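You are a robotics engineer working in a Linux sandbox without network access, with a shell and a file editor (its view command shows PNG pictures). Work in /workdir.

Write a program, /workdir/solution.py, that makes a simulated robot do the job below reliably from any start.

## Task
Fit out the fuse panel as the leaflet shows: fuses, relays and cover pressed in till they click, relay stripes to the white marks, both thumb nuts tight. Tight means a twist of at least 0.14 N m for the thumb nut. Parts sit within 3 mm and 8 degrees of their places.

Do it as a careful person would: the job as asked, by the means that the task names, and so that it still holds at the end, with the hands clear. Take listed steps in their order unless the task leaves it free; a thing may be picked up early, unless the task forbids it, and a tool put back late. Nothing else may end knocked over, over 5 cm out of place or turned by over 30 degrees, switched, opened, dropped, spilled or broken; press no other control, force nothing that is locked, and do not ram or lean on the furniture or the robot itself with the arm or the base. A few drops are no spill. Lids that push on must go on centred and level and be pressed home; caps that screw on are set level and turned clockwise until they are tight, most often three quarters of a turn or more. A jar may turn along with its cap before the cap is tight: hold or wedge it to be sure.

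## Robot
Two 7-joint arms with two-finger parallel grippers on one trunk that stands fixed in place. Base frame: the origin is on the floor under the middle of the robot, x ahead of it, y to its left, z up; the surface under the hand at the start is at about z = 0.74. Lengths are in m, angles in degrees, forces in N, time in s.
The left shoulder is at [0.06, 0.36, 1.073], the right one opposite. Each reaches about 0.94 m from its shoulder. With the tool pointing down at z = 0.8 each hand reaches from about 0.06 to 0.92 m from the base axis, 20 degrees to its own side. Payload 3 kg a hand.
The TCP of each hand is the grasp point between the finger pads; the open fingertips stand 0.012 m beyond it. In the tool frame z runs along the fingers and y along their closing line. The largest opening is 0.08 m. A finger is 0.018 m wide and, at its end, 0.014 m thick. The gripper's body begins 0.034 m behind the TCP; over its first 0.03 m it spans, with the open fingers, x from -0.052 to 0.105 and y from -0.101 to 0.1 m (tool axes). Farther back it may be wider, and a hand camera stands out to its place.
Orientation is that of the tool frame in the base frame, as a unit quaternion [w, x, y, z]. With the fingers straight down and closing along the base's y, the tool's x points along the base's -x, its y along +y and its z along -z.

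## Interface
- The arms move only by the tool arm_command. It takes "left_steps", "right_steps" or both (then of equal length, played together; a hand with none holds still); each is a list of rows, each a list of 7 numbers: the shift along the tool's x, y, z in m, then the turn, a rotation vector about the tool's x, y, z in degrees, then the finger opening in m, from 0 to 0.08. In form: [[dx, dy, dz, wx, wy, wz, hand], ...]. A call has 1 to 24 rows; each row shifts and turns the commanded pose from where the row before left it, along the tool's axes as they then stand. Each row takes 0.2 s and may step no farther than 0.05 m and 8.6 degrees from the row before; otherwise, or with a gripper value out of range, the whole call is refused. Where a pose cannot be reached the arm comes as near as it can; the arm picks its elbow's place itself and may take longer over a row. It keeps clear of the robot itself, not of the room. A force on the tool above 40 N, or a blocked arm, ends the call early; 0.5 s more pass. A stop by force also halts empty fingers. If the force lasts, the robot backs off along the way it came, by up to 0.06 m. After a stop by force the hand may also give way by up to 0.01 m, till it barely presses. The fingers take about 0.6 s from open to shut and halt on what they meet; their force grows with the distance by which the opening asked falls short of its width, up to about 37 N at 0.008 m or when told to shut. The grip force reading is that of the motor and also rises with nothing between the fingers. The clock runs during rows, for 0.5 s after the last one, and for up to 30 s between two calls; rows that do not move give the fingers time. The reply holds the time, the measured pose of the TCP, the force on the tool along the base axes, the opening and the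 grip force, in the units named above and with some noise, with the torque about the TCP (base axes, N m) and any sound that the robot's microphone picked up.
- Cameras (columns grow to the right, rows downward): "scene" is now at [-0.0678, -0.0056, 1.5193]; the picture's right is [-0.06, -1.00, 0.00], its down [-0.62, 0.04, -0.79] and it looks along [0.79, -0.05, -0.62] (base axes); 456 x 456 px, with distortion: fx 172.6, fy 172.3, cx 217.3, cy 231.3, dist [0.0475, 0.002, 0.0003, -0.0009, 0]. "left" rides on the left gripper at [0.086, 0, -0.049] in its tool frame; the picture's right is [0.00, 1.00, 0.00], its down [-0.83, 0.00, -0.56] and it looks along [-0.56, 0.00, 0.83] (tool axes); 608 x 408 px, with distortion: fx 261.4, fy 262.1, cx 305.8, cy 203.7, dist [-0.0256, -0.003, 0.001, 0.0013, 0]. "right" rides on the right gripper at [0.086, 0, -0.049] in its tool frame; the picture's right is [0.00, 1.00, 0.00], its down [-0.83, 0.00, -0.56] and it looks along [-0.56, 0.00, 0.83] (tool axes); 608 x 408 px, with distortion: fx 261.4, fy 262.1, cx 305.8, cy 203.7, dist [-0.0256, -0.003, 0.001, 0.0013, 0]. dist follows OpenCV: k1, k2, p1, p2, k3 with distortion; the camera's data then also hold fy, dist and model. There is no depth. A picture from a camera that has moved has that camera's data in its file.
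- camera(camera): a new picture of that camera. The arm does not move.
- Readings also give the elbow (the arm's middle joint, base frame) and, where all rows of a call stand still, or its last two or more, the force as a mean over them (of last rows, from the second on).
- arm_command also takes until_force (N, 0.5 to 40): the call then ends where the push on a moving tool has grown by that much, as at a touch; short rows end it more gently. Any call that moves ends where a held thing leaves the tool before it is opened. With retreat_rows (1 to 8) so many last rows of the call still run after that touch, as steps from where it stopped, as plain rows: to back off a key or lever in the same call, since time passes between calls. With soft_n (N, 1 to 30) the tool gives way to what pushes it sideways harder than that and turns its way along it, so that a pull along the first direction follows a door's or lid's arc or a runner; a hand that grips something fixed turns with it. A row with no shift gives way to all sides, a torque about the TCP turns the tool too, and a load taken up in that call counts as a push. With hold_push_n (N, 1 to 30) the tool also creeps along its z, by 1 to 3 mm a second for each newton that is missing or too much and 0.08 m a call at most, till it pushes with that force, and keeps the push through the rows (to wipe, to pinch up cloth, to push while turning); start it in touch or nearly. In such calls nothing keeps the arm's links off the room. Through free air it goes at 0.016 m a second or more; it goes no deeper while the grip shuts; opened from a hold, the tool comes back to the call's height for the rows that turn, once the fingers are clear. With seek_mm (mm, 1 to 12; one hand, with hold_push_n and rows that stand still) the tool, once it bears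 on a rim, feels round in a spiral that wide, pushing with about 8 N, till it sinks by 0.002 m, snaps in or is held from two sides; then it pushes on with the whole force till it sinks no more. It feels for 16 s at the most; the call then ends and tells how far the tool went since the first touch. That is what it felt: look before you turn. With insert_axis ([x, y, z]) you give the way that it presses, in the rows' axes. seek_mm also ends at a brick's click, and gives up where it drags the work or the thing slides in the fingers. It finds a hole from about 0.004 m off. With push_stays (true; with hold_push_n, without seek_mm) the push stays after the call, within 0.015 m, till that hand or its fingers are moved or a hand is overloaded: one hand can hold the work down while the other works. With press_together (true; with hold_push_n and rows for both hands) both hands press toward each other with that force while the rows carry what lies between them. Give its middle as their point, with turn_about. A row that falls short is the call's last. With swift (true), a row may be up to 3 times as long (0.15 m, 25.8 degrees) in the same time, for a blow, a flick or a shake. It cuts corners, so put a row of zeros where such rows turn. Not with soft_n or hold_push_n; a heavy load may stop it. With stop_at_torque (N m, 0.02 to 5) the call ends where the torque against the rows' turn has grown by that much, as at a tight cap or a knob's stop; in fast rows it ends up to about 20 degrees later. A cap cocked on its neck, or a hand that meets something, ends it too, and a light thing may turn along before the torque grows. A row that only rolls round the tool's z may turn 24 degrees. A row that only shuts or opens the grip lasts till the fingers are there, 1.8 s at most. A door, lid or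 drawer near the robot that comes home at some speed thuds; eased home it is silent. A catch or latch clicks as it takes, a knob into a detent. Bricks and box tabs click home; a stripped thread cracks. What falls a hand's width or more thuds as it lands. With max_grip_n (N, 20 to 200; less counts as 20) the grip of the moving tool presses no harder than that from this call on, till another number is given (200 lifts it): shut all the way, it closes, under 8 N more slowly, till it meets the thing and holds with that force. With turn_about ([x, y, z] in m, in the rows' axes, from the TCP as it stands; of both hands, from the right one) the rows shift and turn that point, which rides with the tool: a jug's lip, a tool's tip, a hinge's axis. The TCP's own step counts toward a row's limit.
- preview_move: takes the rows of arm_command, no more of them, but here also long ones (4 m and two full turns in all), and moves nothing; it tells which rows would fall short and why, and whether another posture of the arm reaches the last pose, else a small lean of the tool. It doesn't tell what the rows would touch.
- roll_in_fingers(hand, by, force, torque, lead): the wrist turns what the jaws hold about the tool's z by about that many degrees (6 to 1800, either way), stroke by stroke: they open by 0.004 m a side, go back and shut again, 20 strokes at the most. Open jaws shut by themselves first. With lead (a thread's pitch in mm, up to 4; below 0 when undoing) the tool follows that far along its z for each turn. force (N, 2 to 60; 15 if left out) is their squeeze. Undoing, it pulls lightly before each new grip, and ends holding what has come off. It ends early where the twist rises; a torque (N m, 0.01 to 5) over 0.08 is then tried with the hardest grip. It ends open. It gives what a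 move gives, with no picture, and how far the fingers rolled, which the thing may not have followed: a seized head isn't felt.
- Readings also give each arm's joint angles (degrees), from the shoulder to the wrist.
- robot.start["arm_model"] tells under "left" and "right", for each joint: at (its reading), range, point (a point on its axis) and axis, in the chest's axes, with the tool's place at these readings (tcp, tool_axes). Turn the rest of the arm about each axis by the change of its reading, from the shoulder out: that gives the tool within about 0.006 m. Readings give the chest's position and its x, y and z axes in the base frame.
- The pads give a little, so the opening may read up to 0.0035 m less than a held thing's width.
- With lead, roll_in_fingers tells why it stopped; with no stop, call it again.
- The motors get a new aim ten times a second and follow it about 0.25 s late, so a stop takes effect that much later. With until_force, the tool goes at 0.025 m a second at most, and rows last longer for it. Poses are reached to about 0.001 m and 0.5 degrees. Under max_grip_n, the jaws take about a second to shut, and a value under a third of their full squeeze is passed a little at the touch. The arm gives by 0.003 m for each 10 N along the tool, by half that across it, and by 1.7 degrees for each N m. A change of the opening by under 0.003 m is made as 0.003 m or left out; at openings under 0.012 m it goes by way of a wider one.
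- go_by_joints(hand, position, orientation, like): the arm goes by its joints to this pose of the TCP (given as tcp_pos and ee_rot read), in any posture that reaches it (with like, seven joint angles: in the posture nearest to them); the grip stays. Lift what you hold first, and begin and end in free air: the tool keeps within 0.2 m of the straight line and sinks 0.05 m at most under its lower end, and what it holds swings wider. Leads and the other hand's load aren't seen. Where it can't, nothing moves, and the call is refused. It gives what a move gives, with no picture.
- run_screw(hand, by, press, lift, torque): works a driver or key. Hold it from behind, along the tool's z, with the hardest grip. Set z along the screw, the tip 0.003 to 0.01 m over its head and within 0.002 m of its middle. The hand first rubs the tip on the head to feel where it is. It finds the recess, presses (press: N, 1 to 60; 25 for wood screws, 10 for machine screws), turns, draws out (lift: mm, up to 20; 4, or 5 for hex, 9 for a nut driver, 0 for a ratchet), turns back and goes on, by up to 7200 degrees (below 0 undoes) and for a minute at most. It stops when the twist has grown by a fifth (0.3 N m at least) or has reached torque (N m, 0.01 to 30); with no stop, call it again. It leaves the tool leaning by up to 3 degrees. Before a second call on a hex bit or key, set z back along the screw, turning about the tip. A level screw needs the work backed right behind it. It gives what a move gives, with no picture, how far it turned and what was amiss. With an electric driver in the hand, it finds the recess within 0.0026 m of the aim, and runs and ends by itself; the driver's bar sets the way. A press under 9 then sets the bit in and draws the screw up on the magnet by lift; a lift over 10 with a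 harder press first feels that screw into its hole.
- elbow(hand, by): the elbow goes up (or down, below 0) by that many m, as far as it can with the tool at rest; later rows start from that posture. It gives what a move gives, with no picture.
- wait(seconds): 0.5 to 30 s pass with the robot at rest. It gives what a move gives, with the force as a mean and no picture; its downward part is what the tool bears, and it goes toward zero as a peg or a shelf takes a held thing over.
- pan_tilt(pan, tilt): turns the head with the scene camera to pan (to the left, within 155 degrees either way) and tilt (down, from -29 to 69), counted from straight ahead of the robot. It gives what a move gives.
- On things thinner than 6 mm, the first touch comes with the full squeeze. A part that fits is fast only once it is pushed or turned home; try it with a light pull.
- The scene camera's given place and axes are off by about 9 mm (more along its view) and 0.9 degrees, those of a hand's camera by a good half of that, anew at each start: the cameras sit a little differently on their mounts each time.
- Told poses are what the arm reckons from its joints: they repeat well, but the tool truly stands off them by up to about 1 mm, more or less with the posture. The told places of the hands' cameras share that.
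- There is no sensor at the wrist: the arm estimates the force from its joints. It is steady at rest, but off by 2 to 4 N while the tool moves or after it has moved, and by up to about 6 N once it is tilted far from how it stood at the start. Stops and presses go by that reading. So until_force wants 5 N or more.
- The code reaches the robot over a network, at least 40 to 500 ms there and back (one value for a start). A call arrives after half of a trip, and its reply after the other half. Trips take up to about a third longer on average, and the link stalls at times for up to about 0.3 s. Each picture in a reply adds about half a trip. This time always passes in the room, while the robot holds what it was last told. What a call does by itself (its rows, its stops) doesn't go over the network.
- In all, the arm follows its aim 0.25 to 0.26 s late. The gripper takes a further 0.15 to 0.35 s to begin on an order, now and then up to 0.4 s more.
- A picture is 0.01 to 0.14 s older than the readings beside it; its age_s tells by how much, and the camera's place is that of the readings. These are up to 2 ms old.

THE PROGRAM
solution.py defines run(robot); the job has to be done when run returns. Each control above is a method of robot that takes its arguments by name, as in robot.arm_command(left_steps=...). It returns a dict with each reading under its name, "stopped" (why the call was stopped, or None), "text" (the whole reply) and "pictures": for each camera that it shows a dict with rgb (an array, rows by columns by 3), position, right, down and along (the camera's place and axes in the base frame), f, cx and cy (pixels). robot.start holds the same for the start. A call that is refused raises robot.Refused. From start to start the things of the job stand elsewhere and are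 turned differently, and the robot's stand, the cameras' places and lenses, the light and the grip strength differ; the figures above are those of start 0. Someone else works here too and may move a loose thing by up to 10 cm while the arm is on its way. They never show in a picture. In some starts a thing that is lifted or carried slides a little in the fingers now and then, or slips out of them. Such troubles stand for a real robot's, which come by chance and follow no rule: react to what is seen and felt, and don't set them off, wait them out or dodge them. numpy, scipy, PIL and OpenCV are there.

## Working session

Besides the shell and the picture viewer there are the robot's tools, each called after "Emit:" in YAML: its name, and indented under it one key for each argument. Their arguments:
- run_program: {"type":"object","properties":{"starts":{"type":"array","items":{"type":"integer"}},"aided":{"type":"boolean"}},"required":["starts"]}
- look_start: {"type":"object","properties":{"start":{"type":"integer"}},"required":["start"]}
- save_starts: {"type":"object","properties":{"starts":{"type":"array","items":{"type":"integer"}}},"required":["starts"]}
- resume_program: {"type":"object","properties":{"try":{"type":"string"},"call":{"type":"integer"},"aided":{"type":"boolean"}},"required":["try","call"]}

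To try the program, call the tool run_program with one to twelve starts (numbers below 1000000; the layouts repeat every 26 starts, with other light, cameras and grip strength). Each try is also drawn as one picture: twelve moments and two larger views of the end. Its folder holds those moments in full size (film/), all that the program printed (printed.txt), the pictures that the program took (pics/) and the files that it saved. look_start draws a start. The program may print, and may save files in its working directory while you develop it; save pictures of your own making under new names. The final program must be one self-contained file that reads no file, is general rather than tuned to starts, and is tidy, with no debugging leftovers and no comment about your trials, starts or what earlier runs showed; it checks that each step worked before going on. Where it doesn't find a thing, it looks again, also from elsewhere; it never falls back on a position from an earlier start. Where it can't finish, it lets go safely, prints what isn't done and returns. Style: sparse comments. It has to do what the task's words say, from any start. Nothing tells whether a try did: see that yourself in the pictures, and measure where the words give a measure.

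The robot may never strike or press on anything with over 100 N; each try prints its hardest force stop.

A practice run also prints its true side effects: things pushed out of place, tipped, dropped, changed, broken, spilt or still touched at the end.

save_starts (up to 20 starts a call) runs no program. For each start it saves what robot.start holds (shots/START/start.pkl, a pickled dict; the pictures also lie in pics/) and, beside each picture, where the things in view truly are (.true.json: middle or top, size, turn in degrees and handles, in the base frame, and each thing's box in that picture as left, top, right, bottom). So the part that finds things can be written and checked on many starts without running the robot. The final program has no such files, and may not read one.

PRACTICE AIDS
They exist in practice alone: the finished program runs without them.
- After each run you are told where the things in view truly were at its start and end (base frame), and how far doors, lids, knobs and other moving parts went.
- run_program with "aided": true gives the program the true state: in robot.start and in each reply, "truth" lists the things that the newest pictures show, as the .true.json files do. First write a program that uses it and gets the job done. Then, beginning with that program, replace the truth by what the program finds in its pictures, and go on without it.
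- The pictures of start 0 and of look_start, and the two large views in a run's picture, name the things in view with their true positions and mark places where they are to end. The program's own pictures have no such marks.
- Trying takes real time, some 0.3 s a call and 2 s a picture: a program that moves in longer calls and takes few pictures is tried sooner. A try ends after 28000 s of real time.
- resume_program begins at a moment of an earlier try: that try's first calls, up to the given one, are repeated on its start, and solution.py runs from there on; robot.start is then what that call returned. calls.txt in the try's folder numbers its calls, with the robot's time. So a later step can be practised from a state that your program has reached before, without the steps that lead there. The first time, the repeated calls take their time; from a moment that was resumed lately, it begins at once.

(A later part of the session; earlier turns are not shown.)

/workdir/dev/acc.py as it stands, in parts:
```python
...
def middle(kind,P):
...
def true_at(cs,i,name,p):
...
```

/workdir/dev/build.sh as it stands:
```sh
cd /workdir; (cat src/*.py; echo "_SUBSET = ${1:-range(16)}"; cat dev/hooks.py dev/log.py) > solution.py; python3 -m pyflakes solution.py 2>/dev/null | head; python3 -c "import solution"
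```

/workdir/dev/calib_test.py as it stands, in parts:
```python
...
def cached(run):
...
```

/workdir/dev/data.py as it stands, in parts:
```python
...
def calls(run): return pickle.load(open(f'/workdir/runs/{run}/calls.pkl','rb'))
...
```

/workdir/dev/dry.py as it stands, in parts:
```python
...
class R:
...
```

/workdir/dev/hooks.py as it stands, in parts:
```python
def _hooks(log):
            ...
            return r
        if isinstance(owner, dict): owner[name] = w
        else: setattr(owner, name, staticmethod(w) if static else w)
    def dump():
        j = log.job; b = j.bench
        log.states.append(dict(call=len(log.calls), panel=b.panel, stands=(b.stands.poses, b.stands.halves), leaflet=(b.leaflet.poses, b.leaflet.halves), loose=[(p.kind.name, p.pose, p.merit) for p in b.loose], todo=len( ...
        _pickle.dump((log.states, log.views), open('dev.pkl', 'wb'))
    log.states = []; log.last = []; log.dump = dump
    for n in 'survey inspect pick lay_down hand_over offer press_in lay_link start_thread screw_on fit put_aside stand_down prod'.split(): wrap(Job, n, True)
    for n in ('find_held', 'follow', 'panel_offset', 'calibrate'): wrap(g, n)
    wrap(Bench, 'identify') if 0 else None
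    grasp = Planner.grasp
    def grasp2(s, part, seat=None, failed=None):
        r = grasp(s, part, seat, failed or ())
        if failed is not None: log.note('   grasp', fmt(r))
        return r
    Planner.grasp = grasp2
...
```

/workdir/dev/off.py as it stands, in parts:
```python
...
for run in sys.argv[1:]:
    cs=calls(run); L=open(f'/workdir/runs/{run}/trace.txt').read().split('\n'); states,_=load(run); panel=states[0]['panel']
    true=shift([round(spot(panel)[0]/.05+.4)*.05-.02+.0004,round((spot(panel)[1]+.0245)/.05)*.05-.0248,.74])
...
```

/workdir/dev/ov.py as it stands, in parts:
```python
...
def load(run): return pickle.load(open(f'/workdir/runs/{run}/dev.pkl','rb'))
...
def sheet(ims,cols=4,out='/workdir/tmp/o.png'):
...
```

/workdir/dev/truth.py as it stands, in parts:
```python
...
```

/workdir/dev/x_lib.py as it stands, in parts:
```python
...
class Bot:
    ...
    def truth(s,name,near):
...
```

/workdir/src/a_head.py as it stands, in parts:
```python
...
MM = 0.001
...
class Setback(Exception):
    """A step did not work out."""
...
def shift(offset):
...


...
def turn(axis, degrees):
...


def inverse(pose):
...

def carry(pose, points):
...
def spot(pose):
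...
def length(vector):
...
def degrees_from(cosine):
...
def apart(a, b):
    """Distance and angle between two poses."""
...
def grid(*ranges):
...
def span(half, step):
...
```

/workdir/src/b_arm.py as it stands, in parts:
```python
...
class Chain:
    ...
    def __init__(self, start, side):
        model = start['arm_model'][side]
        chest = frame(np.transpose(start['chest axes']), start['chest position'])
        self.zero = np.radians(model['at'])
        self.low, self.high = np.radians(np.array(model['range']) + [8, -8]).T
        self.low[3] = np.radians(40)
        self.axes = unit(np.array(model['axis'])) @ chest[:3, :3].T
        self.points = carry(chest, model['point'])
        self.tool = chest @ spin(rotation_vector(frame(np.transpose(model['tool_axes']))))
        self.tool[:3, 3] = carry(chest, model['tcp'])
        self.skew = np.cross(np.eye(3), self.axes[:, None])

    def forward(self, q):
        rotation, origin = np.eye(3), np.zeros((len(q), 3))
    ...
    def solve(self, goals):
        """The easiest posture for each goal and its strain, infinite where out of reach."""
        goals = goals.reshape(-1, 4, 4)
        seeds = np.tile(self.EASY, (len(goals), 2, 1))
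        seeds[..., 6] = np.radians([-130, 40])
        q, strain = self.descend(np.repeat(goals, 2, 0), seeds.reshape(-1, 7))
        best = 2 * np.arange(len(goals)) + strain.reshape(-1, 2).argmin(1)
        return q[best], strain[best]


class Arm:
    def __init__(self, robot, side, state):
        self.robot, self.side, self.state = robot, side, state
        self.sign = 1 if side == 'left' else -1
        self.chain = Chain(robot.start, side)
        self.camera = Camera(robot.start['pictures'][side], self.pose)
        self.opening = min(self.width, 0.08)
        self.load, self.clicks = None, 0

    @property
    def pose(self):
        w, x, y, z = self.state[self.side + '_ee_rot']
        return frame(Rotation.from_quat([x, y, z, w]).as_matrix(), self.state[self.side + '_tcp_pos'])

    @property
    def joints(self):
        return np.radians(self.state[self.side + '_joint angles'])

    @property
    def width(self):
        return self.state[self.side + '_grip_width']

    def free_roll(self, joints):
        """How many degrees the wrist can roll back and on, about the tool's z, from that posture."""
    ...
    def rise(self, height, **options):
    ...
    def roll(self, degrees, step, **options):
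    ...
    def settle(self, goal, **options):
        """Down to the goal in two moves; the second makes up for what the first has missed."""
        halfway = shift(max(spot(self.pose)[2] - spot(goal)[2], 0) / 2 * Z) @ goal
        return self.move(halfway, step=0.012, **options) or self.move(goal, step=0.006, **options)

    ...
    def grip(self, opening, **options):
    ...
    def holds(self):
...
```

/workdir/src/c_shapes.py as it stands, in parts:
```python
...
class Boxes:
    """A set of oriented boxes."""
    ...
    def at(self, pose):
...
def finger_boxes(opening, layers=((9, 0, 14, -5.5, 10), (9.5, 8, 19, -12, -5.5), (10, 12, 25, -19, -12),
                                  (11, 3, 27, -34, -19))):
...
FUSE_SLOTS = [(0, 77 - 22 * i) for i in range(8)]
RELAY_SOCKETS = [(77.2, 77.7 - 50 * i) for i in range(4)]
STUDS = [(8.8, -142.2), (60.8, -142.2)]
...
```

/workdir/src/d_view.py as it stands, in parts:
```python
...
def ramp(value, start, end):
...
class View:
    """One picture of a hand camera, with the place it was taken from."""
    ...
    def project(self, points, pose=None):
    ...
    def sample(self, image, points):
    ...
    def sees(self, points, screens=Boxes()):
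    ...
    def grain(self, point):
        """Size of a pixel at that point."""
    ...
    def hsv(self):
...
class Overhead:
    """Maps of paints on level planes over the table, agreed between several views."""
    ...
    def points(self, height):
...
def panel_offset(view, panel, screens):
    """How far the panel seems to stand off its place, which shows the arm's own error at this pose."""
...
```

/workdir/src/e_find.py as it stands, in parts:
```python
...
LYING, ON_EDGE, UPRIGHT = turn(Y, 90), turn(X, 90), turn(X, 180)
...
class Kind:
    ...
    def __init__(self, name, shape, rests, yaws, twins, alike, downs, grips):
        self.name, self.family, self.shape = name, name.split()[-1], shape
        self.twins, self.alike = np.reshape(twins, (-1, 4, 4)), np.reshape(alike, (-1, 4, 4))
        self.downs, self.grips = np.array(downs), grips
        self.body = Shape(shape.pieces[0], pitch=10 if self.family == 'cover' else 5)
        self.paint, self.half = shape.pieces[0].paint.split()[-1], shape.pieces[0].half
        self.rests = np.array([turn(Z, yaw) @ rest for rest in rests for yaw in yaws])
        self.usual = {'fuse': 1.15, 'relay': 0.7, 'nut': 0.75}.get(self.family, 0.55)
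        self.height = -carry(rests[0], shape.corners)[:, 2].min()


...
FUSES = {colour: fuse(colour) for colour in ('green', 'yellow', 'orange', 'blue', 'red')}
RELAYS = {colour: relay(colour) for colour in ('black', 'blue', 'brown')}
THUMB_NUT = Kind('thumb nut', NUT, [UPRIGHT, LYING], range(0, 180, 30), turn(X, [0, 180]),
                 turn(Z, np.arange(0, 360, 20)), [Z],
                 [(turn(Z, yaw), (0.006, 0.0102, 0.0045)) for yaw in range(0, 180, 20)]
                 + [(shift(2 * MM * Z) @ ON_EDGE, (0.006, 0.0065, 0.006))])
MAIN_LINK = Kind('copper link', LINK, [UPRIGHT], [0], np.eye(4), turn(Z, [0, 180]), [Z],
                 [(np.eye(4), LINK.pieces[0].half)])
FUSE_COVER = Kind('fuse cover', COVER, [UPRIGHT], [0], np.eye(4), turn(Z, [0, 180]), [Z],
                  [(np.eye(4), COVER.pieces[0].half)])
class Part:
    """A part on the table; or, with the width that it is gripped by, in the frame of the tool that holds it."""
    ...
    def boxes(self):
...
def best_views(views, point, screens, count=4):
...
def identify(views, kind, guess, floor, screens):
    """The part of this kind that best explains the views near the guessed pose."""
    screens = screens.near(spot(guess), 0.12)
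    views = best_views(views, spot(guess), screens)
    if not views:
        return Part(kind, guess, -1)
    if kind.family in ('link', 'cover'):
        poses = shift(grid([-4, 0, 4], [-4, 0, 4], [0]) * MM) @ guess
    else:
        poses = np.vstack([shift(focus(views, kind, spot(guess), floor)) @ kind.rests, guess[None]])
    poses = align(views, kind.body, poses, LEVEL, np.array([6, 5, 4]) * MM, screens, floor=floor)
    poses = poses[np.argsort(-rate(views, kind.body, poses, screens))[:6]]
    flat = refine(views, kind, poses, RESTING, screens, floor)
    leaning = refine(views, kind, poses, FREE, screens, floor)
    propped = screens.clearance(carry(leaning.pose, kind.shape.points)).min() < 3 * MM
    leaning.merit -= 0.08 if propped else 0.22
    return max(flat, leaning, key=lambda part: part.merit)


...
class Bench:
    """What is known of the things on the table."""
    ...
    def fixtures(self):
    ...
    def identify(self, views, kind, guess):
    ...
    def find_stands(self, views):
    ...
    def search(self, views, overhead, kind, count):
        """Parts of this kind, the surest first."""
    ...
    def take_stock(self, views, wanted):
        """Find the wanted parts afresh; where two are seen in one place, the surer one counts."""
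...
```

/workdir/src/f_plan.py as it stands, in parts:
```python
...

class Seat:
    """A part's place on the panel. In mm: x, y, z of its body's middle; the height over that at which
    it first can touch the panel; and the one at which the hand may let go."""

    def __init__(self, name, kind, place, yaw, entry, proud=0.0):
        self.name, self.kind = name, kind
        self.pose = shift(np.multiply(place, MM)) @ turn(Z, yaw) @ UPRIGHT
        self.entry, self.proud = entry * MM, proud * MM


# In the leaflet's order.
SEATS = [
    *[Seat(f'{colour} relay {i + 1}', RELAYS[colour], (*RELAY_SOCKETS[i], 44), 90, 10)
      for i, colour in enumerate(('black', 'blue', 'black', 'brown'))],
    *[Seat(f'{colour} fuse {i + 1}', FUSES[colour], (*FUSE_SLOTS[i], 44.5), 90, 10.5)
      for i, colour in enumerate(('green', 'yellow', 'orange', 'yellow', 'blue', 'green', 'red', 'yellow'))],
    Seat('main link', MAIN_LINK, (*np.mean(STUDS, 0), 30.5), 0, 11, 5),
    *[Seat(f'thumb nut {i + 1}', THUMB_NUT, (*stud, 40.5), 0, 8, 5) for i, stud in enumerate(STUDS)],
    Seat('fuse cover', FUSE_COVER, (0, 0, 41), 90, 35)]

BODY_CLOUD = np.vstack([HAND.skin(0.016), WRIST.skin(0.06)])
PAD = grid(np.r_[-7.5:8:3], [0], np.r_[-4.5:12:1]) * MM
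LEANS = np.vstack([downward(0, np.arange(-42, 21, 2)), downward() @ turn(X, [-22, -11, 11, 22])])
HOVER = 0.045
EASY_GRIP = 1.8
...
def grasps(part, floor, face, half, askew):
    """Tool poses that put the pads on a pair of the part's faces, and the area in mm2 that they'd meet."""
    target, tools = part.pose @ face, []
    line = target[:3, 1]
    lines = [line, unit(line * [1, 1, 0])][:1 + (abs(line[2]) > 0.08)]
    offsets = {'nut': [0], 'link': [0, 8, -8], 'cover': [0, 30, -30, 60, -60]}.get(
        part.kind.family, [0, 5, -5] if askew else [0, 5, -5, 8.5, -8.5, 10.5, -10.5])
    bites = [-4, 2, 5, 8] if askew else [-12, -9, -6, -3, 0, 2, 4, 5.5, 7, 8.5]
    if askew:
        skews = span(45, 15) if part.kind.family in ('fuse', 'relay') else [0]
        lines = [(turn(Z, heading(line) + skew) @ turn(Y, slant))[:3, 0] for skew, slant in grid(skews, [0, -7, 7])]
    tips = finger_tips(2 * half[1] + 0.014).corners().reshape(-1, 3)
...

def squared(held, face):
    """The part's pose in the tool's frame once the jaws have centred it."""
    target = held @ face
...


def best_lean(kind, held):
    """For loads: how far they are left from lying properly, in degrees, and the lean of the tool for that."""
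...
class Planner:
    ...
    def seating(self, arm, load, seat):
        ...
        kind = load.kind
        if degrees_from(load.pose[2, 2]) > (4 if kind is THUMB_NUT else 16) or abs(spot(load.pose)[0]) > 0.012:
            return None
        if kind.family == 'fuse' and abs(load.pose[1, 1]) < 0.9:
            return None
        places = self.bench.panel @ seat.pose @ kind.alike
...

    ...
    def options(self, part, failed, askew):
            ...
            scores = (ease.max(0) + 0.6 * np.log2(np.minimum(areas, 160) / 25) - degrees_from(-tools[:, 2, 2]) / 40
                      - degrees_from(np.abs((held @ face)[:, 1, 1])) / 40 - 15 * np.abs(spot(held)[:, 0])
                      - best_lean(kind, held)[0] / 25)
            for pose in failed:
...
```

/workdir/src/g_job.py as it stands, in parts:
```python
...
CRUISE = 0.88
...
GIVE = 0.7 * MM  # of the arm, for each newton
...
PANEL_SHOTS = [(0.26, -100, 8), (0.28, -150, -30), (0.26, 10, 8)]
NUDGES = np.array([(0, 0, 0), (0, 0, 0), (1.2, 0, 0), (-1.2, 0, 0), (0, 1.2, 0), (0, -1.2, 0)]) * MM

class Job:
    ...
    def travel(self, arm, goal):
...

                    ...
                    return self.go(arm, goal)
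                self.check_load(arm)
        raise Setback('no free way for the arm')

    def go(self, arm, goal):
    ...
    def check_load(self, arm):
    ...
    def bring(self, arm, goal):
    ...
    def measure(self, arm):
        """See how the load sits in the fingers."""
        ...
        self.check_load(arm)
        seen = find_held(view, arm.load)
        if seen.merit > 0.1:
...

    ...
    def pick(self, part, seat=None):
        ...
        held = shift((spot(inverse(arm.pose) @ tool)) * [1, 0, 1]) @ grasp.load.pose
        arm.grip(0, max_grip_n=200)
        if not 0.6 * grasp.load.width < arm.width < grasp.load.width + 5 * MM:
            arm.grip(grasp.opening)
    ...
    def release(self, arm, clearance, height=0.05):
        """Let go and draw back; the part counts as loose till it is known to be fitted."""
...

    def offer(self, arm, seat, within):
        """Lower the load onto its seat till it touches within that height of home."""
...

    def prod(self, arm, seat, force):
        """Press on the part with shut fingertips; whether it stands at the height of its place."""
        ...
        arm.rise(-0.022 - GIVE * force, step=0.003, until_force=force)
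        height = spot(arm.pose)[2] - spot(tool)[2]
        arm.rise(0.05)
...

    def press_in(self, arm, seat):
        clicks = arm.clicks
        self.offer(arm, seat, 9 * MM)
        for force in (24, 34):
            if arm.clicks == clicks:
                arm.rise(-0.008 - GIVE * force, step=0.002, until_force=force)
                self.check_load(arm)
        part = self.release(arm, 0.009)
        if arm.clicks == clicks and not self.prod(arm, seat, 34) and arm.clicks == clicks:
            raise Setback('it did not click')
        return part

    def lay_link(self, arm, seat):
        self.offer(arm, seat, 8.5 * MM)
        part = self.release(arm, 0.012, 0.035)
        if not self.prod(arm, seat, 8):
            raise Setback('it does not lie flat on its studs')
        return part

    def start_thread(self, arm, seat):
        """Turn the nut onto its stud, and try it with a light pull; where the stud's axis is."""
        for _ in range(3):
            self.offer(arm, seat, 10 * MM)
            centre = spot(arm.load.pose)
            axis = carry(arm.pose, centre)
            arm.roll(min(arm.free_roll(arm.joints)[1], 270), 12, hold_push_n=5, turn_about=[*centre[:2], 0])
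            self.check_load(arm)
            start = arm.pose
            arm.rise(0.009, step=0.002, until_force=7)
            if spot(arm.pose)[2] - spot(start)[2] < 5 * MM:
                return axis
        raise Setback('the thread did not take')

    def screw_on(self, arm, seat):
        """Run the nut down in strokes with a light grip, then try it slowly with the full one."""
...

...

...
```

View /workdir/tmp/o.png

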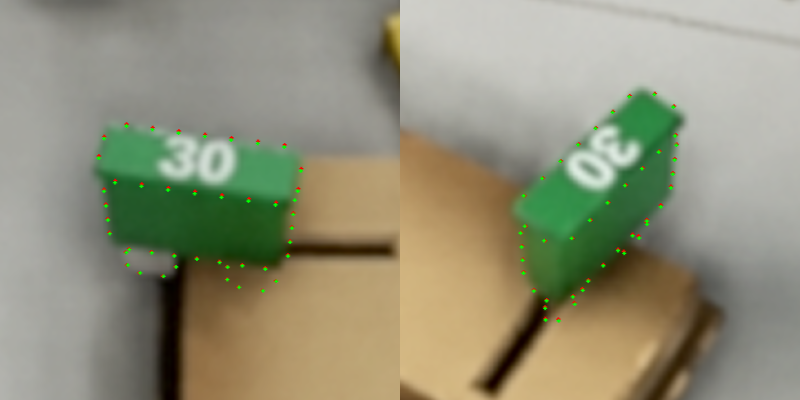

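```bash
cd /workdir/dev; cat find_test.py data.py; sed -n 1,43p calib_test.py | grep -n "def cached" -A16; cat bench.py
```

```text
from calib_test import *
exec(source('e'))
WANT=[RELAYS[c] for c in('black','blue','black','brown')]+[FUSES[c] for c in 'green yellow orange yellow blue green red yellow'.split()]+[MAIN_LINK,THUMB_NUT,THUMB_NUT,FUSE_COVER]
def centre(p):
    c=p.kind.shape.corners; return carry(p.pose,(c.min(0)+c.max(0))/2)
def draw(v,items,scale=2,crop=None):
    im=cv2.resize((v.rgb*255).astype('u1')[...,::-1],None,fx=scale,fy=scale,interpolation=cv2.INTER_CUBIC)
    for sh,P in items:
        k,e,p,n=sh.outline(P[None],spot(v.pose)); p=p[v.frames(p)]
        for u in (v.project(p)+.5)*scale-.5: cv2.circle(im,tuple(np.round(u).astype(int)),1,(255,0,255),-1)
    if crop is not None:
        c,half=crop; u=(v.project(c)+.5)*scale; h=half/v.grain(c)*scale
        im=cv2.resize(cv2.getRectSubPix(im,(int(2*h),int(2*h)),tuple(map(float,u))),(200,200))
    return im[::-1,::-1].copy()
def stock(s,run='013'):
    views,panel=cached(f'{run}_start{s}'); views=[v for v in views if v.n%8<6]
    b=Bench(panel,panel[2,3]); b.find_stands(views); b.take_stock(views,WANT); return b,views
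if __name__=='__main__':
  for s in map(int,sys.argv[1:]):
    t=time.time(); T=truth(s); b,views=stock(s); row=[]; used=set(); lo=9
    for p in b.loose:
        c=[t for t in T if t['name']==p.kind.name]
        tt=min(c,key=lambda t:length(t['centre']-centre(p))) if c else None; d=length(tt['centre']-centre(p))*1e3 if c else 999
        if d<15: used.add(id(tt))
        if d>3 or p.merit<.7: row.append(f"{p.kind.name} {p.merit:.2f} d{d:.1f} {np.round(centre(p)*1e3)}")
    row+=[f"MISSED {t['name']} {t['centre']}" for t in T if id(t) not in used]
    L=b.leaflet.poses[1]
    print(s,len(b.loose),len(T),f'{time.time()-t:.0f}s',' | '.join(row))
import pickle,glob,sys,numpy as np,cv2,time
sys.path.insert(0,'/workdir/dev')
from truth import truth
np.set_printoptions(suppress=True,precision=2,linewidth=200)
def calls(run): return pickle.load(open(f'/workdir/runs/{run}/calls.pkl','rb'))
def start(run): return pickle.load(open(f'/workdir/runs/{run}/start.pkl','rb'))
def pic(run,n): return pickle.load(open(f'/workdir/runs/{run}/p{n:03d}.pkl','rb'))
def alltruth(run):
    th={}
    for c in calls(run):
        for t in c.get('truth',[]): th[(t['name'],tuple(t['centre']))]=t
    return [th[k] for k in sorted(th)]
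def source(*parts): return ''.join(open(f).read() for f in sorted(glob.glob('/workdir/src/*.py')) if not parts or f.split('/')[-1][0] in parts)
36:def cached(run):
37-    import os
38-    f=f'/workdir/tmp/cal_{run}.pkl'
39-    if not os.path.exists(f):
40-        cams,views,panel,_,_=calib(run,False); pickle.dump(({h:c.mount for h,c in cams.items()},panel),open(f,'wb'))
41-    cams,views=load(run); m,panel=pickle.load(open(f,'rb'))
42-    for h in cams: cams[h].mount=m[h]
43-    return views,panel
from find_test import *
exec(source('b','f'))
class R:
    def __init__(s,run): s.start=start(run)
def bench(s):
    d=pickle.load(open(f'/workdir/tmp/bench{s}.pkl','rb')); b=Bench(d[0],d[0][2,3]); b.stands=Boxes(d[1],d[2]); b.leaflet=Boxes(d[3],d[4]); K={k.name:k for k in WANT}
    b.loose=[Part(K[n],P,m) for n,P,m in d[5]]
    r=R(f'013_start{s}'); st=dict(r.start); arms=[Arm(r,h,st) for h in('left','right')]
    return b,Planner(b,arms),arms
def wire(im,v,boxes,proj,col):
    for c in boxes.corners():
        u=proj(c)
        for i in range(8):
            for k in(1,2,4):
                if not i&k: cv2.line(im,tuple(np.round(u[i]).astype(int)),tuple(np.round(u[i|k]).astype(int)),col,1)
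def ortho(views,c,half,z,res,boxes=None,screens=Boxes(),rank=0):
    v=best_views(views,np.r_[c[:2],z],screens,6); v=v[min(rank,len(v)-1)]
    xs=c[0]-span(half,res); ys=c[1]-span(half,res); P=grid(xs,ys,[z]).reshape(len(xs),len(ys),3)
    im=(v.sample(v.rgb,P)/v.white()*220).clip(0,255).astype('u1')[...,::-1].copy(); e=spot(v.pose)
    def proj(p):
        q=e+(p-e)*((z-e[2])/(p[:,2:]-e[2])); return np.c_[(ys[0]-q[:,1])/res,(xs[0]-q[:,0])/res]
    for bx,col in boxes or []: wire(im,v,bx,proj,col)
    return im
```

```bash
cd /workdir; python3 - <<'E'
def sub(p,a,b,n=1):
    s=open(p).read(); assert s.count(a)>=1,(p,a); open(p,'w').write(s.replace(a,b) if n==0 else s.replace(a,b,n))
B,E_,F,G='src/b_arm.py','src/e_find.py','src/f_plan.py','src/g_job.py'
# A: reaching across, refused goals
sub(B,"        self.skew = np.cross(np.eye(3), self.axes[:, None])\n","""        self.skew = np.cross(np.eye(3), self.axes[:, None])
        self.sign, self.refused = np.sign(self.points[1, 1]), []
""")
sub(B,"""        best = 2 * np.arange(len(goals)) + strain.reshape(-1, 2).argmin(1)
        return q[best], strain[best]
""","""        best = 2 * np.arange(len(goals)) + strain.reshape(-1, 2).argmin(1)
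        across = np.maximum(-self.sign * spot(goals)[:, 1] - 0.3 * spot(goals)[:, 0], 0)
        strain = np.where(across < 0.1, strain[best] + (across / 0.06) ** 2, np.inf)
        for pose in self.refused:
            distance, angle = apart(goals, pose)
            strain[(distance < 0.03) & (angle < 35)] = np.inf
        return q[best], strain
""")
sub(G,"""                self.check_load(arm)
        raise Setback('no free way for the arm')""","""                self.check_load(arm)
                arm.chain.refused += [goal] * (detour and start > CRUISE)
        raise Setback('no free way for the arm')""")
# B: cover held off-centre
sub(E_,"""        self.usual = {""","""        self.off_centre = -0.022 if self.family == 'cover' else 0  # keeps its end in the camera's view
        self.usual = {""")
sub(F,"'cover': [0, 30, -30, 60, -60]}","'cover': [22, -22, 60, -60]}")
sub(F,"- 15 * np.abs(spot(held)[:, 0])","- 15 * np.abs(spot(held)[:, 0] - kind.off_centre)")
sub(F,"""        if degrees_from(load.pose[2, 2]) > (4 if kind is THUMB_NUT else 16) or abs(spot(load.pose)[0]) > 0.012:
            return None
        if kind.family == 'fuse' and abs(load.pose[1, 1]) < 0.9:
""","""        if degrees_from(load.pose[2, 2]) > (4 if kind is THUMB_NUT else 16):
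            return None
        if abs(spot(load.pose)[0] - kind.off_centre) > 0.012 or kind.family == 'fuse' and abs(load.pose[1, 1]) < 0.9:
""")
# D: end-on grips
sub(F,"""                      - best_lean(kind, held)[0] / 25)""","""                      - best_lean(kind, held)[0] / 25 - 1.3 * end_on(held))""")
sub(F,"def squared(held, face):",'''def end_on(held):
    """Whether a pad bears on the end that goes in; blades can bite into it and cling."""
    return np.abs(held[..., 1, 2]) > 0.5


def squared(held, face):''')
sub(G,"""        arm.grip(0, max_grip_n=200)
        if not 0.6""","""        arm.grip(0, max_grip_n=20 if end_on(held) else 200)
        if not 0.6""")
# offers
s=open(G).read()
a=s.index('    def offer(self'); b=s.index('    def prod(self')
s=s[:a]+'''    def offers(self, arm, seat):
        """Lower the load onto its seat, feeling about; at each touch in its mouth, yields the tool's height at home."""
        bench = self.bench
        for nudge in NUDGES * seat.play:
            seating = self.planner.seating(arm, arm.load, seat)
            if seating is None:
                raise Setback('it sits badly in the fingers')
            self.bring(arm, shift((seat.entry + 0.016) * Z) @ seating @ inverse(arm.load.pose))
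            view = self.measure(arm)
            if apart(seating, arm.pose @ arm.load.pose)[1] > 10:
                continue
            offset = panel_offset(view, bench.panel, bench.fixtures() + arm.load.boxes.at(view.tool))
            home = shift(offset) @ seating @ inverse(arm.load.pose) @ shift(nudge)
            if not arm.settle(shift((seat.entry + 0.004) * Z) @ home):
                arm.rise(-seat.entry - 0.006, step=0.003, until_force=7)
            self.check_load(arm)
            if arm.height - spot(home)[2] < seat.mouth:
                yield spot(home)[2]
            if arm.rise(0.02, step=0.004, until_force=25) and arm.holds():
                self.release(arm, 0.009)
                raise Setback('it is stuck')
        raise Setback('it did not go onto its seat')

'''+s[b:]
a=s.index('    def press_in(self'); b=s.index('    def screw_on(self')
s=s[:a]+'''    def press_in(self, arm, seat):
        clicks = arm.clicks
        for home in self.offers(arm, seat):
            for force in (24, 34):
                if arm.clicks == clicks and (force == 24 or arm.height - home < seat.mouth - 2 * MM):
                    arm.rise(-0.011 - GIVE * force, step=0.002, until_force=force)
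                    self.check_load(arm)
            if arm.clicks > clicks or arm.height - home < seat.mouth - 3 * MM:
                break
        part = self.release(arm, 0.009)
        if arm.clicks == clicks and not self.prod(arm, seat, 34) and arm.clicks == clicks:
            raise Setback('it did not click')
        return part

    def lay_link(self, arm, seat):
        next(self.offers(arm, seat))
        part = self.release(arm, 0.012, 0.035)
        if not self.prod(arm, seat, 8):
            raise Setback('it does not lie flat on its studs')
        return part

    def start_thread(self, arm, seat):
        """Turn the nut onto its stud, and try it with a light pull; where the stud's axis is."""
        for _ in self.offers(arm, seat):
            centre = spot(arm.load.pose)
            axis = carry(arm.pose, centre)
            arm.roll(min(arm.free_roll(arm.joints)[1], 270), 12, hold_push_n=5, turn_about=[*centre[:2], 0])
            self.check_load(arm)
            start = arm.height
            arm.rise(0.009, step=0.002, until_force=7)
            if arm.height - start < 5 * MM:
                return axis

'''+s[b:]
s=s.replace("height = spot(arm.pose)[2] - spot(tool)[2]","height = arm.height - spot(tool)[2]")
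a=s.index('NUDGES = '); b=s.index('\n',a)
s=s[:a]+"""NUDGES = np.array([(0, 0, 0), (1, 0, 0), (-1, 0, 0), (0, 0.6, 0), (0, -0.6, 0), (2, 0, 0), (-2, 0, 0),
                   (0.5, 0.6, 0), (-0.5, -0.6, 0), (0.5, -0.6, 0), (-0.5, 0.6, 0)])"""+s[b:]
open(G,'w').write(s)
sub(B,"""    @property
    def joints(self):""","""    @property
    def height(self):
        return self.state[self.side + '_tcp_pos'][2]

    @property
    def joints(self):""")
sub(B,"max(spot(self.pose)[2] - spot(goal)[2], 0)","max(self.height - spot(goal)[2], 0)")
s=open(F).read()
a=s.index('class Seat:'); b=s.index('BODY_CLOUD')
s=s[:a]+'''class Seat:
    """A part's place on the panel: x, y, z of its body's middle, and its yaw.

    Heights over that: entry, where it first can touch the panel; mouth, below which it has found its way
    in; proud, where the hand may let go. play: how far off it may be offered. All in mm.
    """

    def __init__(self, name, kind, place, yaw, entry, mouth, proud, play):
        self.name, self.kind = name, kind
        self.pose = shift(np.multiply(place, MM)) @ turn(Z, yaw) @ UPRIGHT
        self.entry, self.mouth, self.proud, self.play = entry * MM, mouth * MM, proud * MM, play * MM


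# In the leaflet's order.
SEATS = [
    *[Seat(f'{colour} relay {i + 1}', RELAYS[colour], (*RELAY_SOCKETS[i], 44), 90, 10, 10.5, 0, 2)
      for i, colour in enumerate(('black', 'blue', 'black', 'brown'))],
    *[Seat(f'{colour} fuse {i + 1}', FUSES[colour], (*FUSE_SLOTS[i], 44.5), 90, 10.5, 11, 0, 2.3)
      for i, colour in enumerate(('green', 'yellow', 'orange', 'yellow', 'blue', 'green', 'red', 'yellow'))],
    Seat('main link', MAIN_LINK, (*np.mean(STUDS, 0), 30.5), 0, 11, 8.5, 5, 1.4),
    *[Seat(f'thumb nut {i + 1}', THUMB_NUT, (*stud, 40.5), 0, 8, 10, 5, 1.4) for i, stud in enumerate(STUDS)],
    Seat('fuse cover', FUSE_COVER, (0, 0, 41), 90, 35, 7, 0, 2.3)]

'''+s[b:]
open(F,'w').write(s)
# C: plugs that stand show less
sub(E_,"""    return max(flat, leaning, key=lambda part: part.merit)
""","""    part = max(flat, leaning, key=lambda part: part.merit)
    if kind.family == 'fuse':
        part.merit /= 0.65 + 0.35 * ramp(abs(part.pose[2, 0]), 0.2, 0.7)  # on its edge or end it shows less
    return part
""")
sub('dev/hooks.py',"hand_over offer press_in","hand_over press_in")
E
cd dev; cat > hts.py <<'E'
"""hts.py runs: believed height over home at touches & presses (from trace)"""
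from acc import *
import re
H=collections.defaultdict(list)
for run in sys.argv[1:]:
    cs=calls(run); L=open(f'/workdir/runs/{run}/trace.txt').read().split('\n'); states,views=load(run); panel=states[0]['panel']; seat=None
    idx={c['n']:i for i,c in enumerate(cs) if 'n' in c}; held={idx[v[1]]:v for v in views if v[0]=='find_held'}
    for l in L:
        m=re.match(r'\[(\d+)\] >> (?:press_in|lay_link|screw_on) (\w+) (.*)',l)
        if m: seat=[s for s in SEATS if s.name==m.group(3).strip()][0]; side=m.group(2)
        if '>> fit' in l or '>> prod' in l: seat=None
        m=re.search(r"until_force': (7|24|34)}",l)
        if seat and m and 'arm_co' in l:
            i=int(l[1:l.index(']')])-1; j=max(k for k in held if k<i); v=held[j]; tool=v[2]@inverse(states[-1]['mounts'][side][1])
            z=spot(v[5])[2]+cs[i][side+'_tcp_pos'][2]-spot(tool)[2]-spot(panel@seat.pose)[2]; t=true_at(cs,i,seat.kind.name,spot(panel@seat.pose))
            tz=t['centre'][2]-{'fuse':.779,'relay':.778,'link':.770,'nut':.778,'cover':.781}[seat.kind.family] if t else np.nan
            H[seat.kind.family,m.group(1),'heard' in l].append((round(tz*1e3),z*1e3))
for k in sorted(H):
    a=np.array(H[k]); print(k,' '.join(f"{int(t)}:{(a[a[:,0]==t,1]).min():.1f}..{a[a[:,0]==t,1].max():.1f}x{(a[:,0]==t).sum()}" for t in np.unique(a[:,0])))
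E
python3 hts.py 019_start{17,18,19,20,21,22,23,24,25}
```

```text
('cover', '24', False) 6:5.7..5.7x1 7:4.4..4.4x1
('cover', '24', True) 0:-1.1..-0.7x4
('cover', '34', False) 6:3.5..5.4x2
('cover', '7', False) -19:-19.3..-19.3x1 1:0.0..0.6x3 3:2.7..2.7x1 6:5.3..5.9x2 13:12.8..12.9x3 14:13.6..14.1x3 15:14.1..14.1x1 27:29.1..29.1x1 34:33.2..33.2x1
('fuse', '24', False) 1:2.0..2.0x1 4:-2.9..2.1x2
('fuse', '24', True) 0:-4.8..0.8x49
('fuse', '34', False) 4:0.5..0.5x1
('fuse', '34', True) 0:-6.8..-0.5x2
('fuse', '7', False) 4:3.7..5.6x11 5:2.8..6.6x19 6:4.5..7.7x12 7:7.4..8.4x5 8:8.5..9.3x4 9:8.4..10.5x20 10:11.1..11.1x1 11:11.0..12.0x4 12:9.2..13.2x19
('link', '7', False) 1:-0.0..-0.0x1 2:1.6..1.8x2 3:2.2..2.2x1 6:5.2..5.2x1 9:9.3..9.3x1 10:9.3..9.6x2
('nut', '7', False) 6:4.8..7.6x18 8:7.7..7.8x2
('relay', '24', False) 1:1.2..1.6x3 3:2.9..3.2x4 4:2.4..3.8x5 5:2.6..4.8x3
('relay', '24', True) 0:-1.5..0.4x13 1:-0.5..0.9x4
('relay', '34', False) 1:0.1..1.5x2
('relay', '34', True) 0:-9.8..0.4x13
('relay', '7', False) 6:4.4..6.6x18 7:6.4..7.5x3 8:5.9..8.5x10 9:7.9..8.6x2 11:9.9..10.7x2
```

```bash
cd /workdir; cat > dev/ed.py <<'E'
A,B,C,D,E,F,G=['/workdir/src/'+f for f in('a_head.py','b_arm.py','c_shapes.py','d_view.py','e_find.py','f_plan.py','g_job.py')]
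def sub(p,a,b):
    s=open(p).read(); assert s.count(a)==1,(p,s.count(a),a); open(p,'w').write(s.replace(a,b))
def between(p,a,b,new):
    s=open(p).read(); i=s.index(a); j=s.index(b,i+1); open(p,'w').write(s[:i]+new+s[j:])
E
cd dev; python3 - <<'X'
from ed import *
sub(G,'''feeling about; at each touch in its mouth, yields the tool's height at home."""''','''feeling about; yields at each touch in its mouth."""''')
sub(G,'''            if arm.height - spot(home)[2] < seat.mouth:
                yield spot(home)[2]
''','''            if self.way_left(arm, seat) < seat.mouth:
                yield
''')
sub(G,'''    def offers(self''','''    def way_left(self, arm, seat):
        return (arm.pose @ arm.load.pose - self.bench.panel @ seat.pose)[2, 3]

    def offers(self''')
between(G,'''    def press_in(self''','''        part = self.release(arm, 0.009)
        if arm.clicks''','''    def press_in(self, arm, seat):
        def pressed(force):
            """Whether it clicks, or at least goes on in."""
            if arm.clicks == clicks:
                arm.rise(-0.011 - GIVE * force, step=0.002, until_force=force)
            if arm.clicks == clicks:
                self.measure(arm)
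            return arm.clicks > clicks or self.way_left(arm, seat) < 0.65 * seat.mouth

        clicks = arm.clicks
        for _ in self.offers(arm, seat):
            if pressed(24) and pressed(34):
                break
''')
sub(F,"90, 10, 10.5, 0, 2)","90, 10, 9.6, 0, 2)"); sub(F,"10.5, 11, 0, 2.3)","10.5, 10.8, 0, 2.3)"); sub(F,"0, 11, 8.5, 5, 1.4)","0, 11, 7.8, 5, 1.4)"); sub(F,"90, 35, 7, 0, 2.3)","90, 35, 4.8, 0, 2.3)")
sub(G,'''            axis = carry(arm.pose, centre)
''','''            axis = carry(arm.pose, centre)
''')
X
cat > srv.py <<'E'
"""srv.py layouts...: survey regression (stock vs truth), planner scores; caches benches in tmp/sb_N.pkl"""
import os; os.environ['OMP_NUM_THREADS']=os.environ['OPENBLAS_NUM_THREADS']='1'
from dry import *
import calib_test
cv2.setNumThreads(1)
WANT=[s.kind for s in SEATS]
def runof(s): return f'013_start{s}' if s<12 else f'017_start{s}' if s<15 else f'018_start{s}' if s<17 else f'019_start{s}'
def survey_views(s):
    run=runof(s)
    if s<12:
        old,panel=calib_test.cached(run); cams={}; views=[]
        for o in old:
            if o.n%8<6:
                v=View.__new__(View); v.__dict__.update(o.__dict__); v.maps={}; v.fingers=finger_boxes(v.opening).at(v.tool); views.append(v)
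        return views,panel
    states=load(run)[0]; ns=[c['n'] for c in calls(run)[:states[0]['call']] if 'n' in c]
    return [view(run,n,states) for n in ns],states[0]['panel']
def arms_of(s):
    r=R(runof(s)); st=dict(r.start); return [Arm(r,h,st) for h in('left','right')]
def cached_bench(s):
    d=pickle.load(open(f'/workdir/tmp/sb_{s}.pkl','rb')); b=Bench(d[0],d[0][2,3]); b.stands=Boxes(d[1],d[2]); b.rest=Boxes(d[1][-2:],d[2][-2:]); b.leaflet=Boxes(d[3],d[4])
    b.loose=[Part(KINDS[n],P,m) for n,P,m in d[5]]; arms=arms_of(s); return b,Planner(b,arms),arms
def one(s):
    t0=time.time(); views,panel=survey_views(s); b=Bench(panel,panel[2,3]); b.find_stands(views); b.take_stock(views,WANT); T=truth(s); row=[]; used=set()
    pickle.dump((panel,b.stands.poses,b.stands.halves,b.leaflet.poses,b.leaflet.halves,[(p.kind.name,p.pose,p.merit) for p in b.loose]),open(f'/workdir/tmp/sb_{s}.pkl','wb'))
    for p in b.loose:
        c=[t for t in T if t['name']==p.kind.name]; m=middle(p.kind,p.pose); tt=min(c,key=lambda t:length(t['centre']-m)); d=length(tt['centre']-m)*1e3
        if d<15: used.add(id(tt))
        if d>3.5 or p.merit<.55: row.append(f"{p.kind.name} {np.round(m*1000).astype(int)} m{p.merit:.2f} d{d:.1f}")
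    row+=[f"MISSED {t['name']} {t['centre']}" for t in T if id(t) not in used]
    return f"{s}: n{len(b.loose)} {time.time()-t0:.0f}s "+' | '.join(row)
if __name__=='__main__':
    import multiprocessing as mp
    with mp.Pool(2) as p:
        for r in p.imap(one,list(map(int,sys.argv[1:])) or range(26)): print(r,flush=True)
E
python3 srv.py
```

```text
0: n16 15s 
1: n16 17s 
2: n16 16s fuse cover [940 329 760] m0.98 d8.8
3: n16 15s black relay [761 -24 753] m0.49 d3.8
4: n16 14s 
5: n16 16s blue fuse [763 104 753] m0.71 d3.6
6: n17 15s red fuse [773  13 758] m0.67 d440.9
7: n16 15s 
8: n16 14s 
9: n16 15s 
10: n16 16s 
11: n16 16s 
12: n16 17s 
13: n15 16s MISSED fuse cover [0.871, 0.393, 0.76]
14: n15 14s MISSED black relay [0.765, -0.052, 0.757]
15: n16 15s 
16: n16 15s 
17: n16 15s 
18: n16 15s 
19: n16 14s 
20: n16 14s 
21: n16 14s 
22: n16 14s 
23: n16 14s 
24: n17 15s red fuse [ 768 -109  760] m0.67 d295.8
25: n16 16s yellow fuse [595 212 744] m0.74 d4.0
```

```bash
cd /workdir/dev; cat > t1.py <<'E'
from srv import *
from bench import ortho
ims=[]
for s,c,h in((13,(.871,.393,.76),.13),(14,(.765,-.052,.757),.05),(3,(.761,-.024,.753),.05)):
    views,panel=survey_views(s); b,pl,arms=cached_bench(s); c=np.array(c)
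    bv=best_views(views,c,b.fixtures(),4); print(s,len(bv))
    for v in (bv+views)[:4]:
        u=v.project(c); r=h/v.grain(c); ims.append(cv2.resize(cv2.getRectSubPix((v.rgb[...,::-1]**.75*255).astype('u1'),(int(2*r),int(2*r)),tuple(map(float,u))),(280,280),interpolation=cv2.INTER_CUBIC)[::-1,::-1])
    k=FUSE_COVER if s==13 else RELAYS['black']; t=[t for t in truth(s) if t['name']==k.name]; t=min(t,key=lambda t:length(t['centre']-c)); print(t)
    for p in b.search(views,Overhead(views,b.table),k,2): print('  ',np.round(spot(p.pose),3),round(p.merit,2))
    p=b.identify(views,k,shift(c)@turn(Z,t['yaw']+90*(s==13))@UPRIGHT); print('  from truth',np.round(spot(p.pose),3),p.merit)
sheet(ims,4)
E
python3 t1.py
```

```text
13 2
{'name': 'fuse cover', 'centre': [0.871, 0.393, 0.76], 'size': [0.193, 0.045, 0.04], 'yaw': 110.0, 'tilt': 0, 'foot_top_z': [0.74, 0.78], 'box': [549, 283, 626, 331]}
   [ 0.96 -0.23  0.76] 0.24
  from truth [0.88 0.39 0.76] -0.685384244268869
14 4
{'name': 'black relay', 'centre': [0.765, -0.052, 0.757], 'size': [0.026, 0.026, 0.036], 'yaw': 175.0, 'tilt': 82, 'foot_top_z': [0.738, 0.775], 'box': [401, 266, 426, 288]}
   [ 0.78 -0.27  0.75] 1.61
   [ 0.75 -0.13  0.76] 0.02
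   [ 1.09 -0.33  0.75] -0.24
   [ 1.07 -0.38  0.75] -0.44
   [1.08 0.08 0.75] 0.01
   [ 1.06 -0.33  0.75] -0.2
   [0.78 0.68 0.75] -0.26
   [ 0.73 -0.58  0.75] -0.95
   [ 0.75 -0.58  0.75] -0.94
  from truth [ 0.75 -0.04  0.75] -0.04775692589099651
3 4
{'name': 'black relay', 'centre': [0.758, -0.022, 0.753], 'size': [0.026, 0.026, 0.036], 'yaw': -13.0, 'tilt': 90, 'foot_top_z': [0.74, 0.766], 'box': [393, 252, 419, 269]}
   [ 0.41 -0.19  0.75] 1.23
   [1.08 0.04 0.75] -1
   [ 1.08 -0.25  0.75] -1
   [ 1.08 -0.29  0.76] -0.29
   [ 0.76 -0.02  0.75] 0.49
   [ 0.78 -0.62  0.77] -0.49
   [0.8  0.61 0.77] -0.5
   [0.76 0.61 0.77] -0.15
   [ 0.76 -0.61  0.78] -0.61
   [ 0.75 -0.63  0.75] -0.54
  from truth [ 0.76 -0.02  0.75] 0.5267818004446233
```

View /workdir/tmp/o.png

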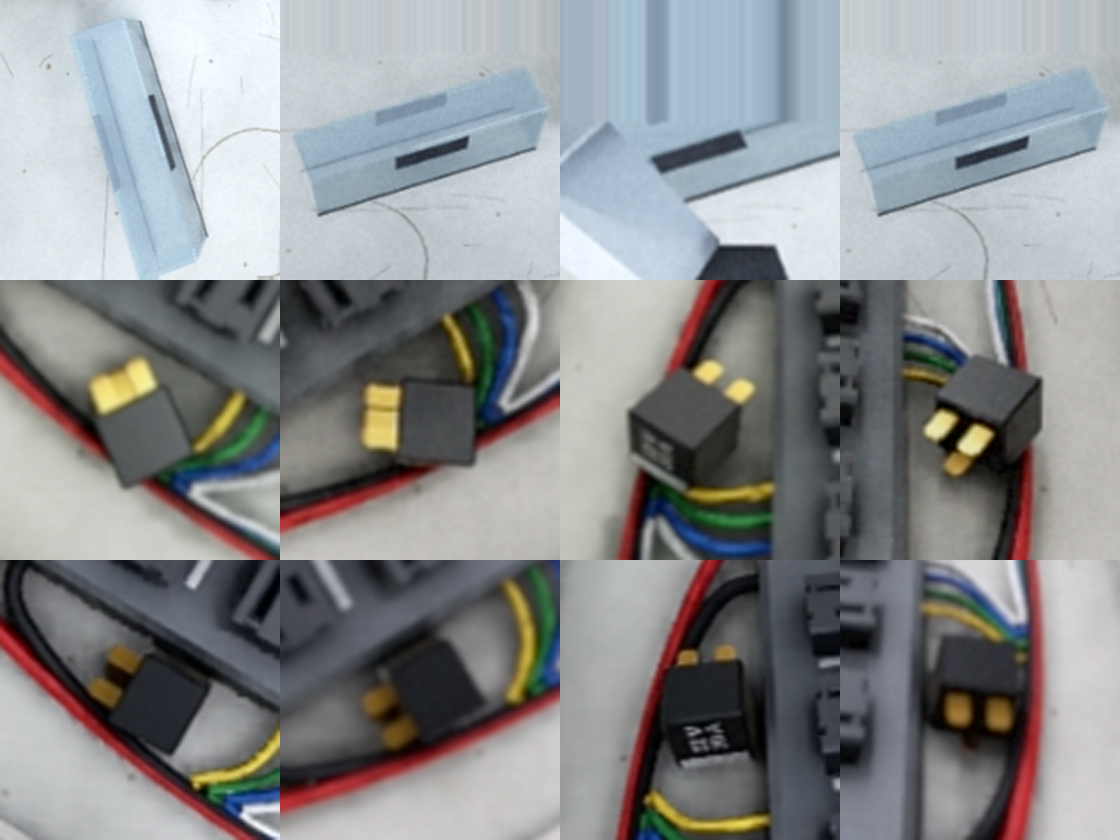

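```bash
cd /workdir/dev; cat > t1.py <<'E'
from srv import *
for s in range(26):
    views,panel=survey_views(s); b,pl,arms=cached_bench(s); out=f'{s} '
    t=[t for t in truth(s) if t['name']=='fuse cover'][0]; P=shift(t['centre'])@turn(Z,t['yaw'])
    pts=carry(P,grid(span(.08,.01),span(.015,.005),[.02]))
    for v in best_views(views,np.array(t['centre']),b.fixtures(),2):
        h=v.sample(v.hsv(),pts[v.sees(pts)]); out+=f" cov h{np.median(h[:,0]):.0f} s{np.median(h[:,1]):.2f} v{np.median(h[:,2]):.2f}"
    out+=' | black'
    for t in [t for t in truth(s) if t['name']=='black relay']:
        c=np.array(t['centre']); vals=[]
        for v in best_views(views,c,b.fixtures(),3):
            pts=c+grid(span(.004,.002),span(.004,.002),[.012]); vals.append(np.median(v.sample(v.hsv(),pts)[:,2]))
        out+=' '+str(np.round(vals,2))
    pts=carry(panel,grid([.034],span(.08,.01),[.018])); out+=' plate '+str(np.round([np.median(v.sample(v.hsv(),pts)[:,2]) for v in best_views(views,spot(panel),Boxes(),3)],2))
    print(out)
E
python3 t1.py
```

```text
0  cov h199 s0.14 v0.78 cov h199 s0.15 v0.70 | black [0.13 0.07 0.06] [0.08 0.07 0.06] plate [0.33 0.29 0.45]
1  cov h203 s0.16 v0.76 cov h204 s0.21 v0.64 | black [0.2  0.19 0.07] [0.07 0.12 0.14] plate [0.45 0.64 0.61]
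2  cov h194 s0.11 v0.75 | black [0.22 0.11 0.32] [0.09 0.08 0.1 ] plate [0.42 0.42 0.43]
3  cov h198 s0.14 v0.76 cov h201 s0.19 v0.64 | black [0.2  0.49 0.12] [0.14 0.11 0.11] plate [0.47 0.45 0.44]
4  cov h200 s0.12 v0.85 cov h199 s0.11 v0.86 | black [0.19 0.12 0.2 ] [0.1  0.1  0.11] plate [0.32 0.32 0.45]
5  cov h200 s0.13 v0.88 cov h201 s0.18 v0.76 | black [0.15 0.29 0.17] [0.09 0.21 0.09] plate [0.39 0.42 0.44]
6  cov h197 s0.11 v0.93 cov h200 s0.16 v0.79 | black [0.09 0.12 0.15] [0.11 0.08 0.1 ] plate [0.46 0.44 0.56]
7  cov h199 s0.12 v0.83 cov h201 s0.15 v0.74 | black [0.22 0.23 0.12] [0.1  0.14 0.15] plate [0.41 0.41 0.47]
8  cov h203 s0.19 v0.62 cov h199 s0.20 v0.79 | black [0.3  0.11 0.14] [0.1  0.08 0.1 ] plate [0.35 0.31 0.48]
9  cov h198 s0.09 v0.93 cov h199 s0.13 v0.82 | black [0.17 0.26 0.15] [0.09 0.13 0.08] plate [0.44 0.44 0.52]
10  cov h197 s0.15 v0.78 cov h200 s0.20 v0.66 | black [0.3  0.13 0.07] [0.09 0.06 0.07] plate [0.36 0.53 0.48]
11  cov h201 s0.12 v0.93 cov h199 s0.16 v0.88 | black [0.09 0.17 0.19] [0.15 0.21 0.22] plate [0.45 0.38 0.47]
12  cov h198 s0.11 v0.83 cov h200 s0.16 v0.76 | black [0.13 0.08] [0.1  0.06] plate [0.33 0.33 0.44]
13  cov h204 s0.18 v0.87 cov h205 s0.23 v0.85 | black [0.2  0.23 0.29] [0.12 0.12 0.13] plate [0.37 0.49 0.42]
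14  cov h195 s0.08 v0.91 cov h195 s0.13 v0.81 | black [0.36 0.3  0.31] [0.09 0.16 0.1 ] plate [0.34 0.5  0.4 ]
15  cov h202 s0.15 v0.81 cov h202 s0.20 v0.72 | black [0.08 0.09 0.08] [0.07 0.07 0.09] plate [0.44 0.37 0.52]
16  cov h199 s0.15 v0.83 cov h200 s0.21 v0.70 | black [0.12 0.21 0.12] [0.1  0.12 0.09] plate [0.37 0.51 0.52]
17  cov h204 s0.14 v0.84 cov h206 s0.20 v0.69 | black [0.14 0.4  0.28] [0.2  0.18 0.13] plate [0.37 0.37 0.49]
18  cov h202 s0.10 v0.92 cov h202 s0.13 v0.83 | black [0.21 0.22 0.15] [0.06 0.1  0.06] plate [0.31 0.42 0.42]
19  cov h193 s0.08 v0.90 cov h193 s0.08 v0.86 | black [0.24 0.27 0.16] [0.22 0.16 0.15] plate [0.45 0.34 0.43]
20  cov h197 s0.13 v0.71 cov h199 s0.17 v0.66 | black [0.16 0.09 0.39] [0.18 0.25 0.07] plate [0.34 0.45 0.37]
21  cov h200 s0.13 v0.87 cov h202 s0.17 v0.77 | black [0.14 0.19 0.15] [0.13 0.14 0.1 ] plate [0.33 0.39 0.48]
22  cov h202 s0.18 v0.79 cov h196 s0.14 v0.82 | black [0.4  0.22 0.28] [0.12 0.27 0.16] plate [0.3  0.39 0.49]
23  cov h199 s0.12 v0.97 cov h200 s0.17 v0.86 | black [0.12 0.18 0.11] [0.1  0.08 0.12] plate [0.37 0.49 0.46]
24  cov h195 s0.11 v0.63 cov h197 s0.15 v0.57 | black [0.08 0.06 0.31] [0.06 0.06 0.05] plate [0.33 0.34 0.47]
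25  cov h199 s0.12 v0.93 cov h201 s0.17 v0.84 | black [0.15 0.17 0.38] [0.08 0.08 0.22] plate [0.35 0.47 0.48]
```

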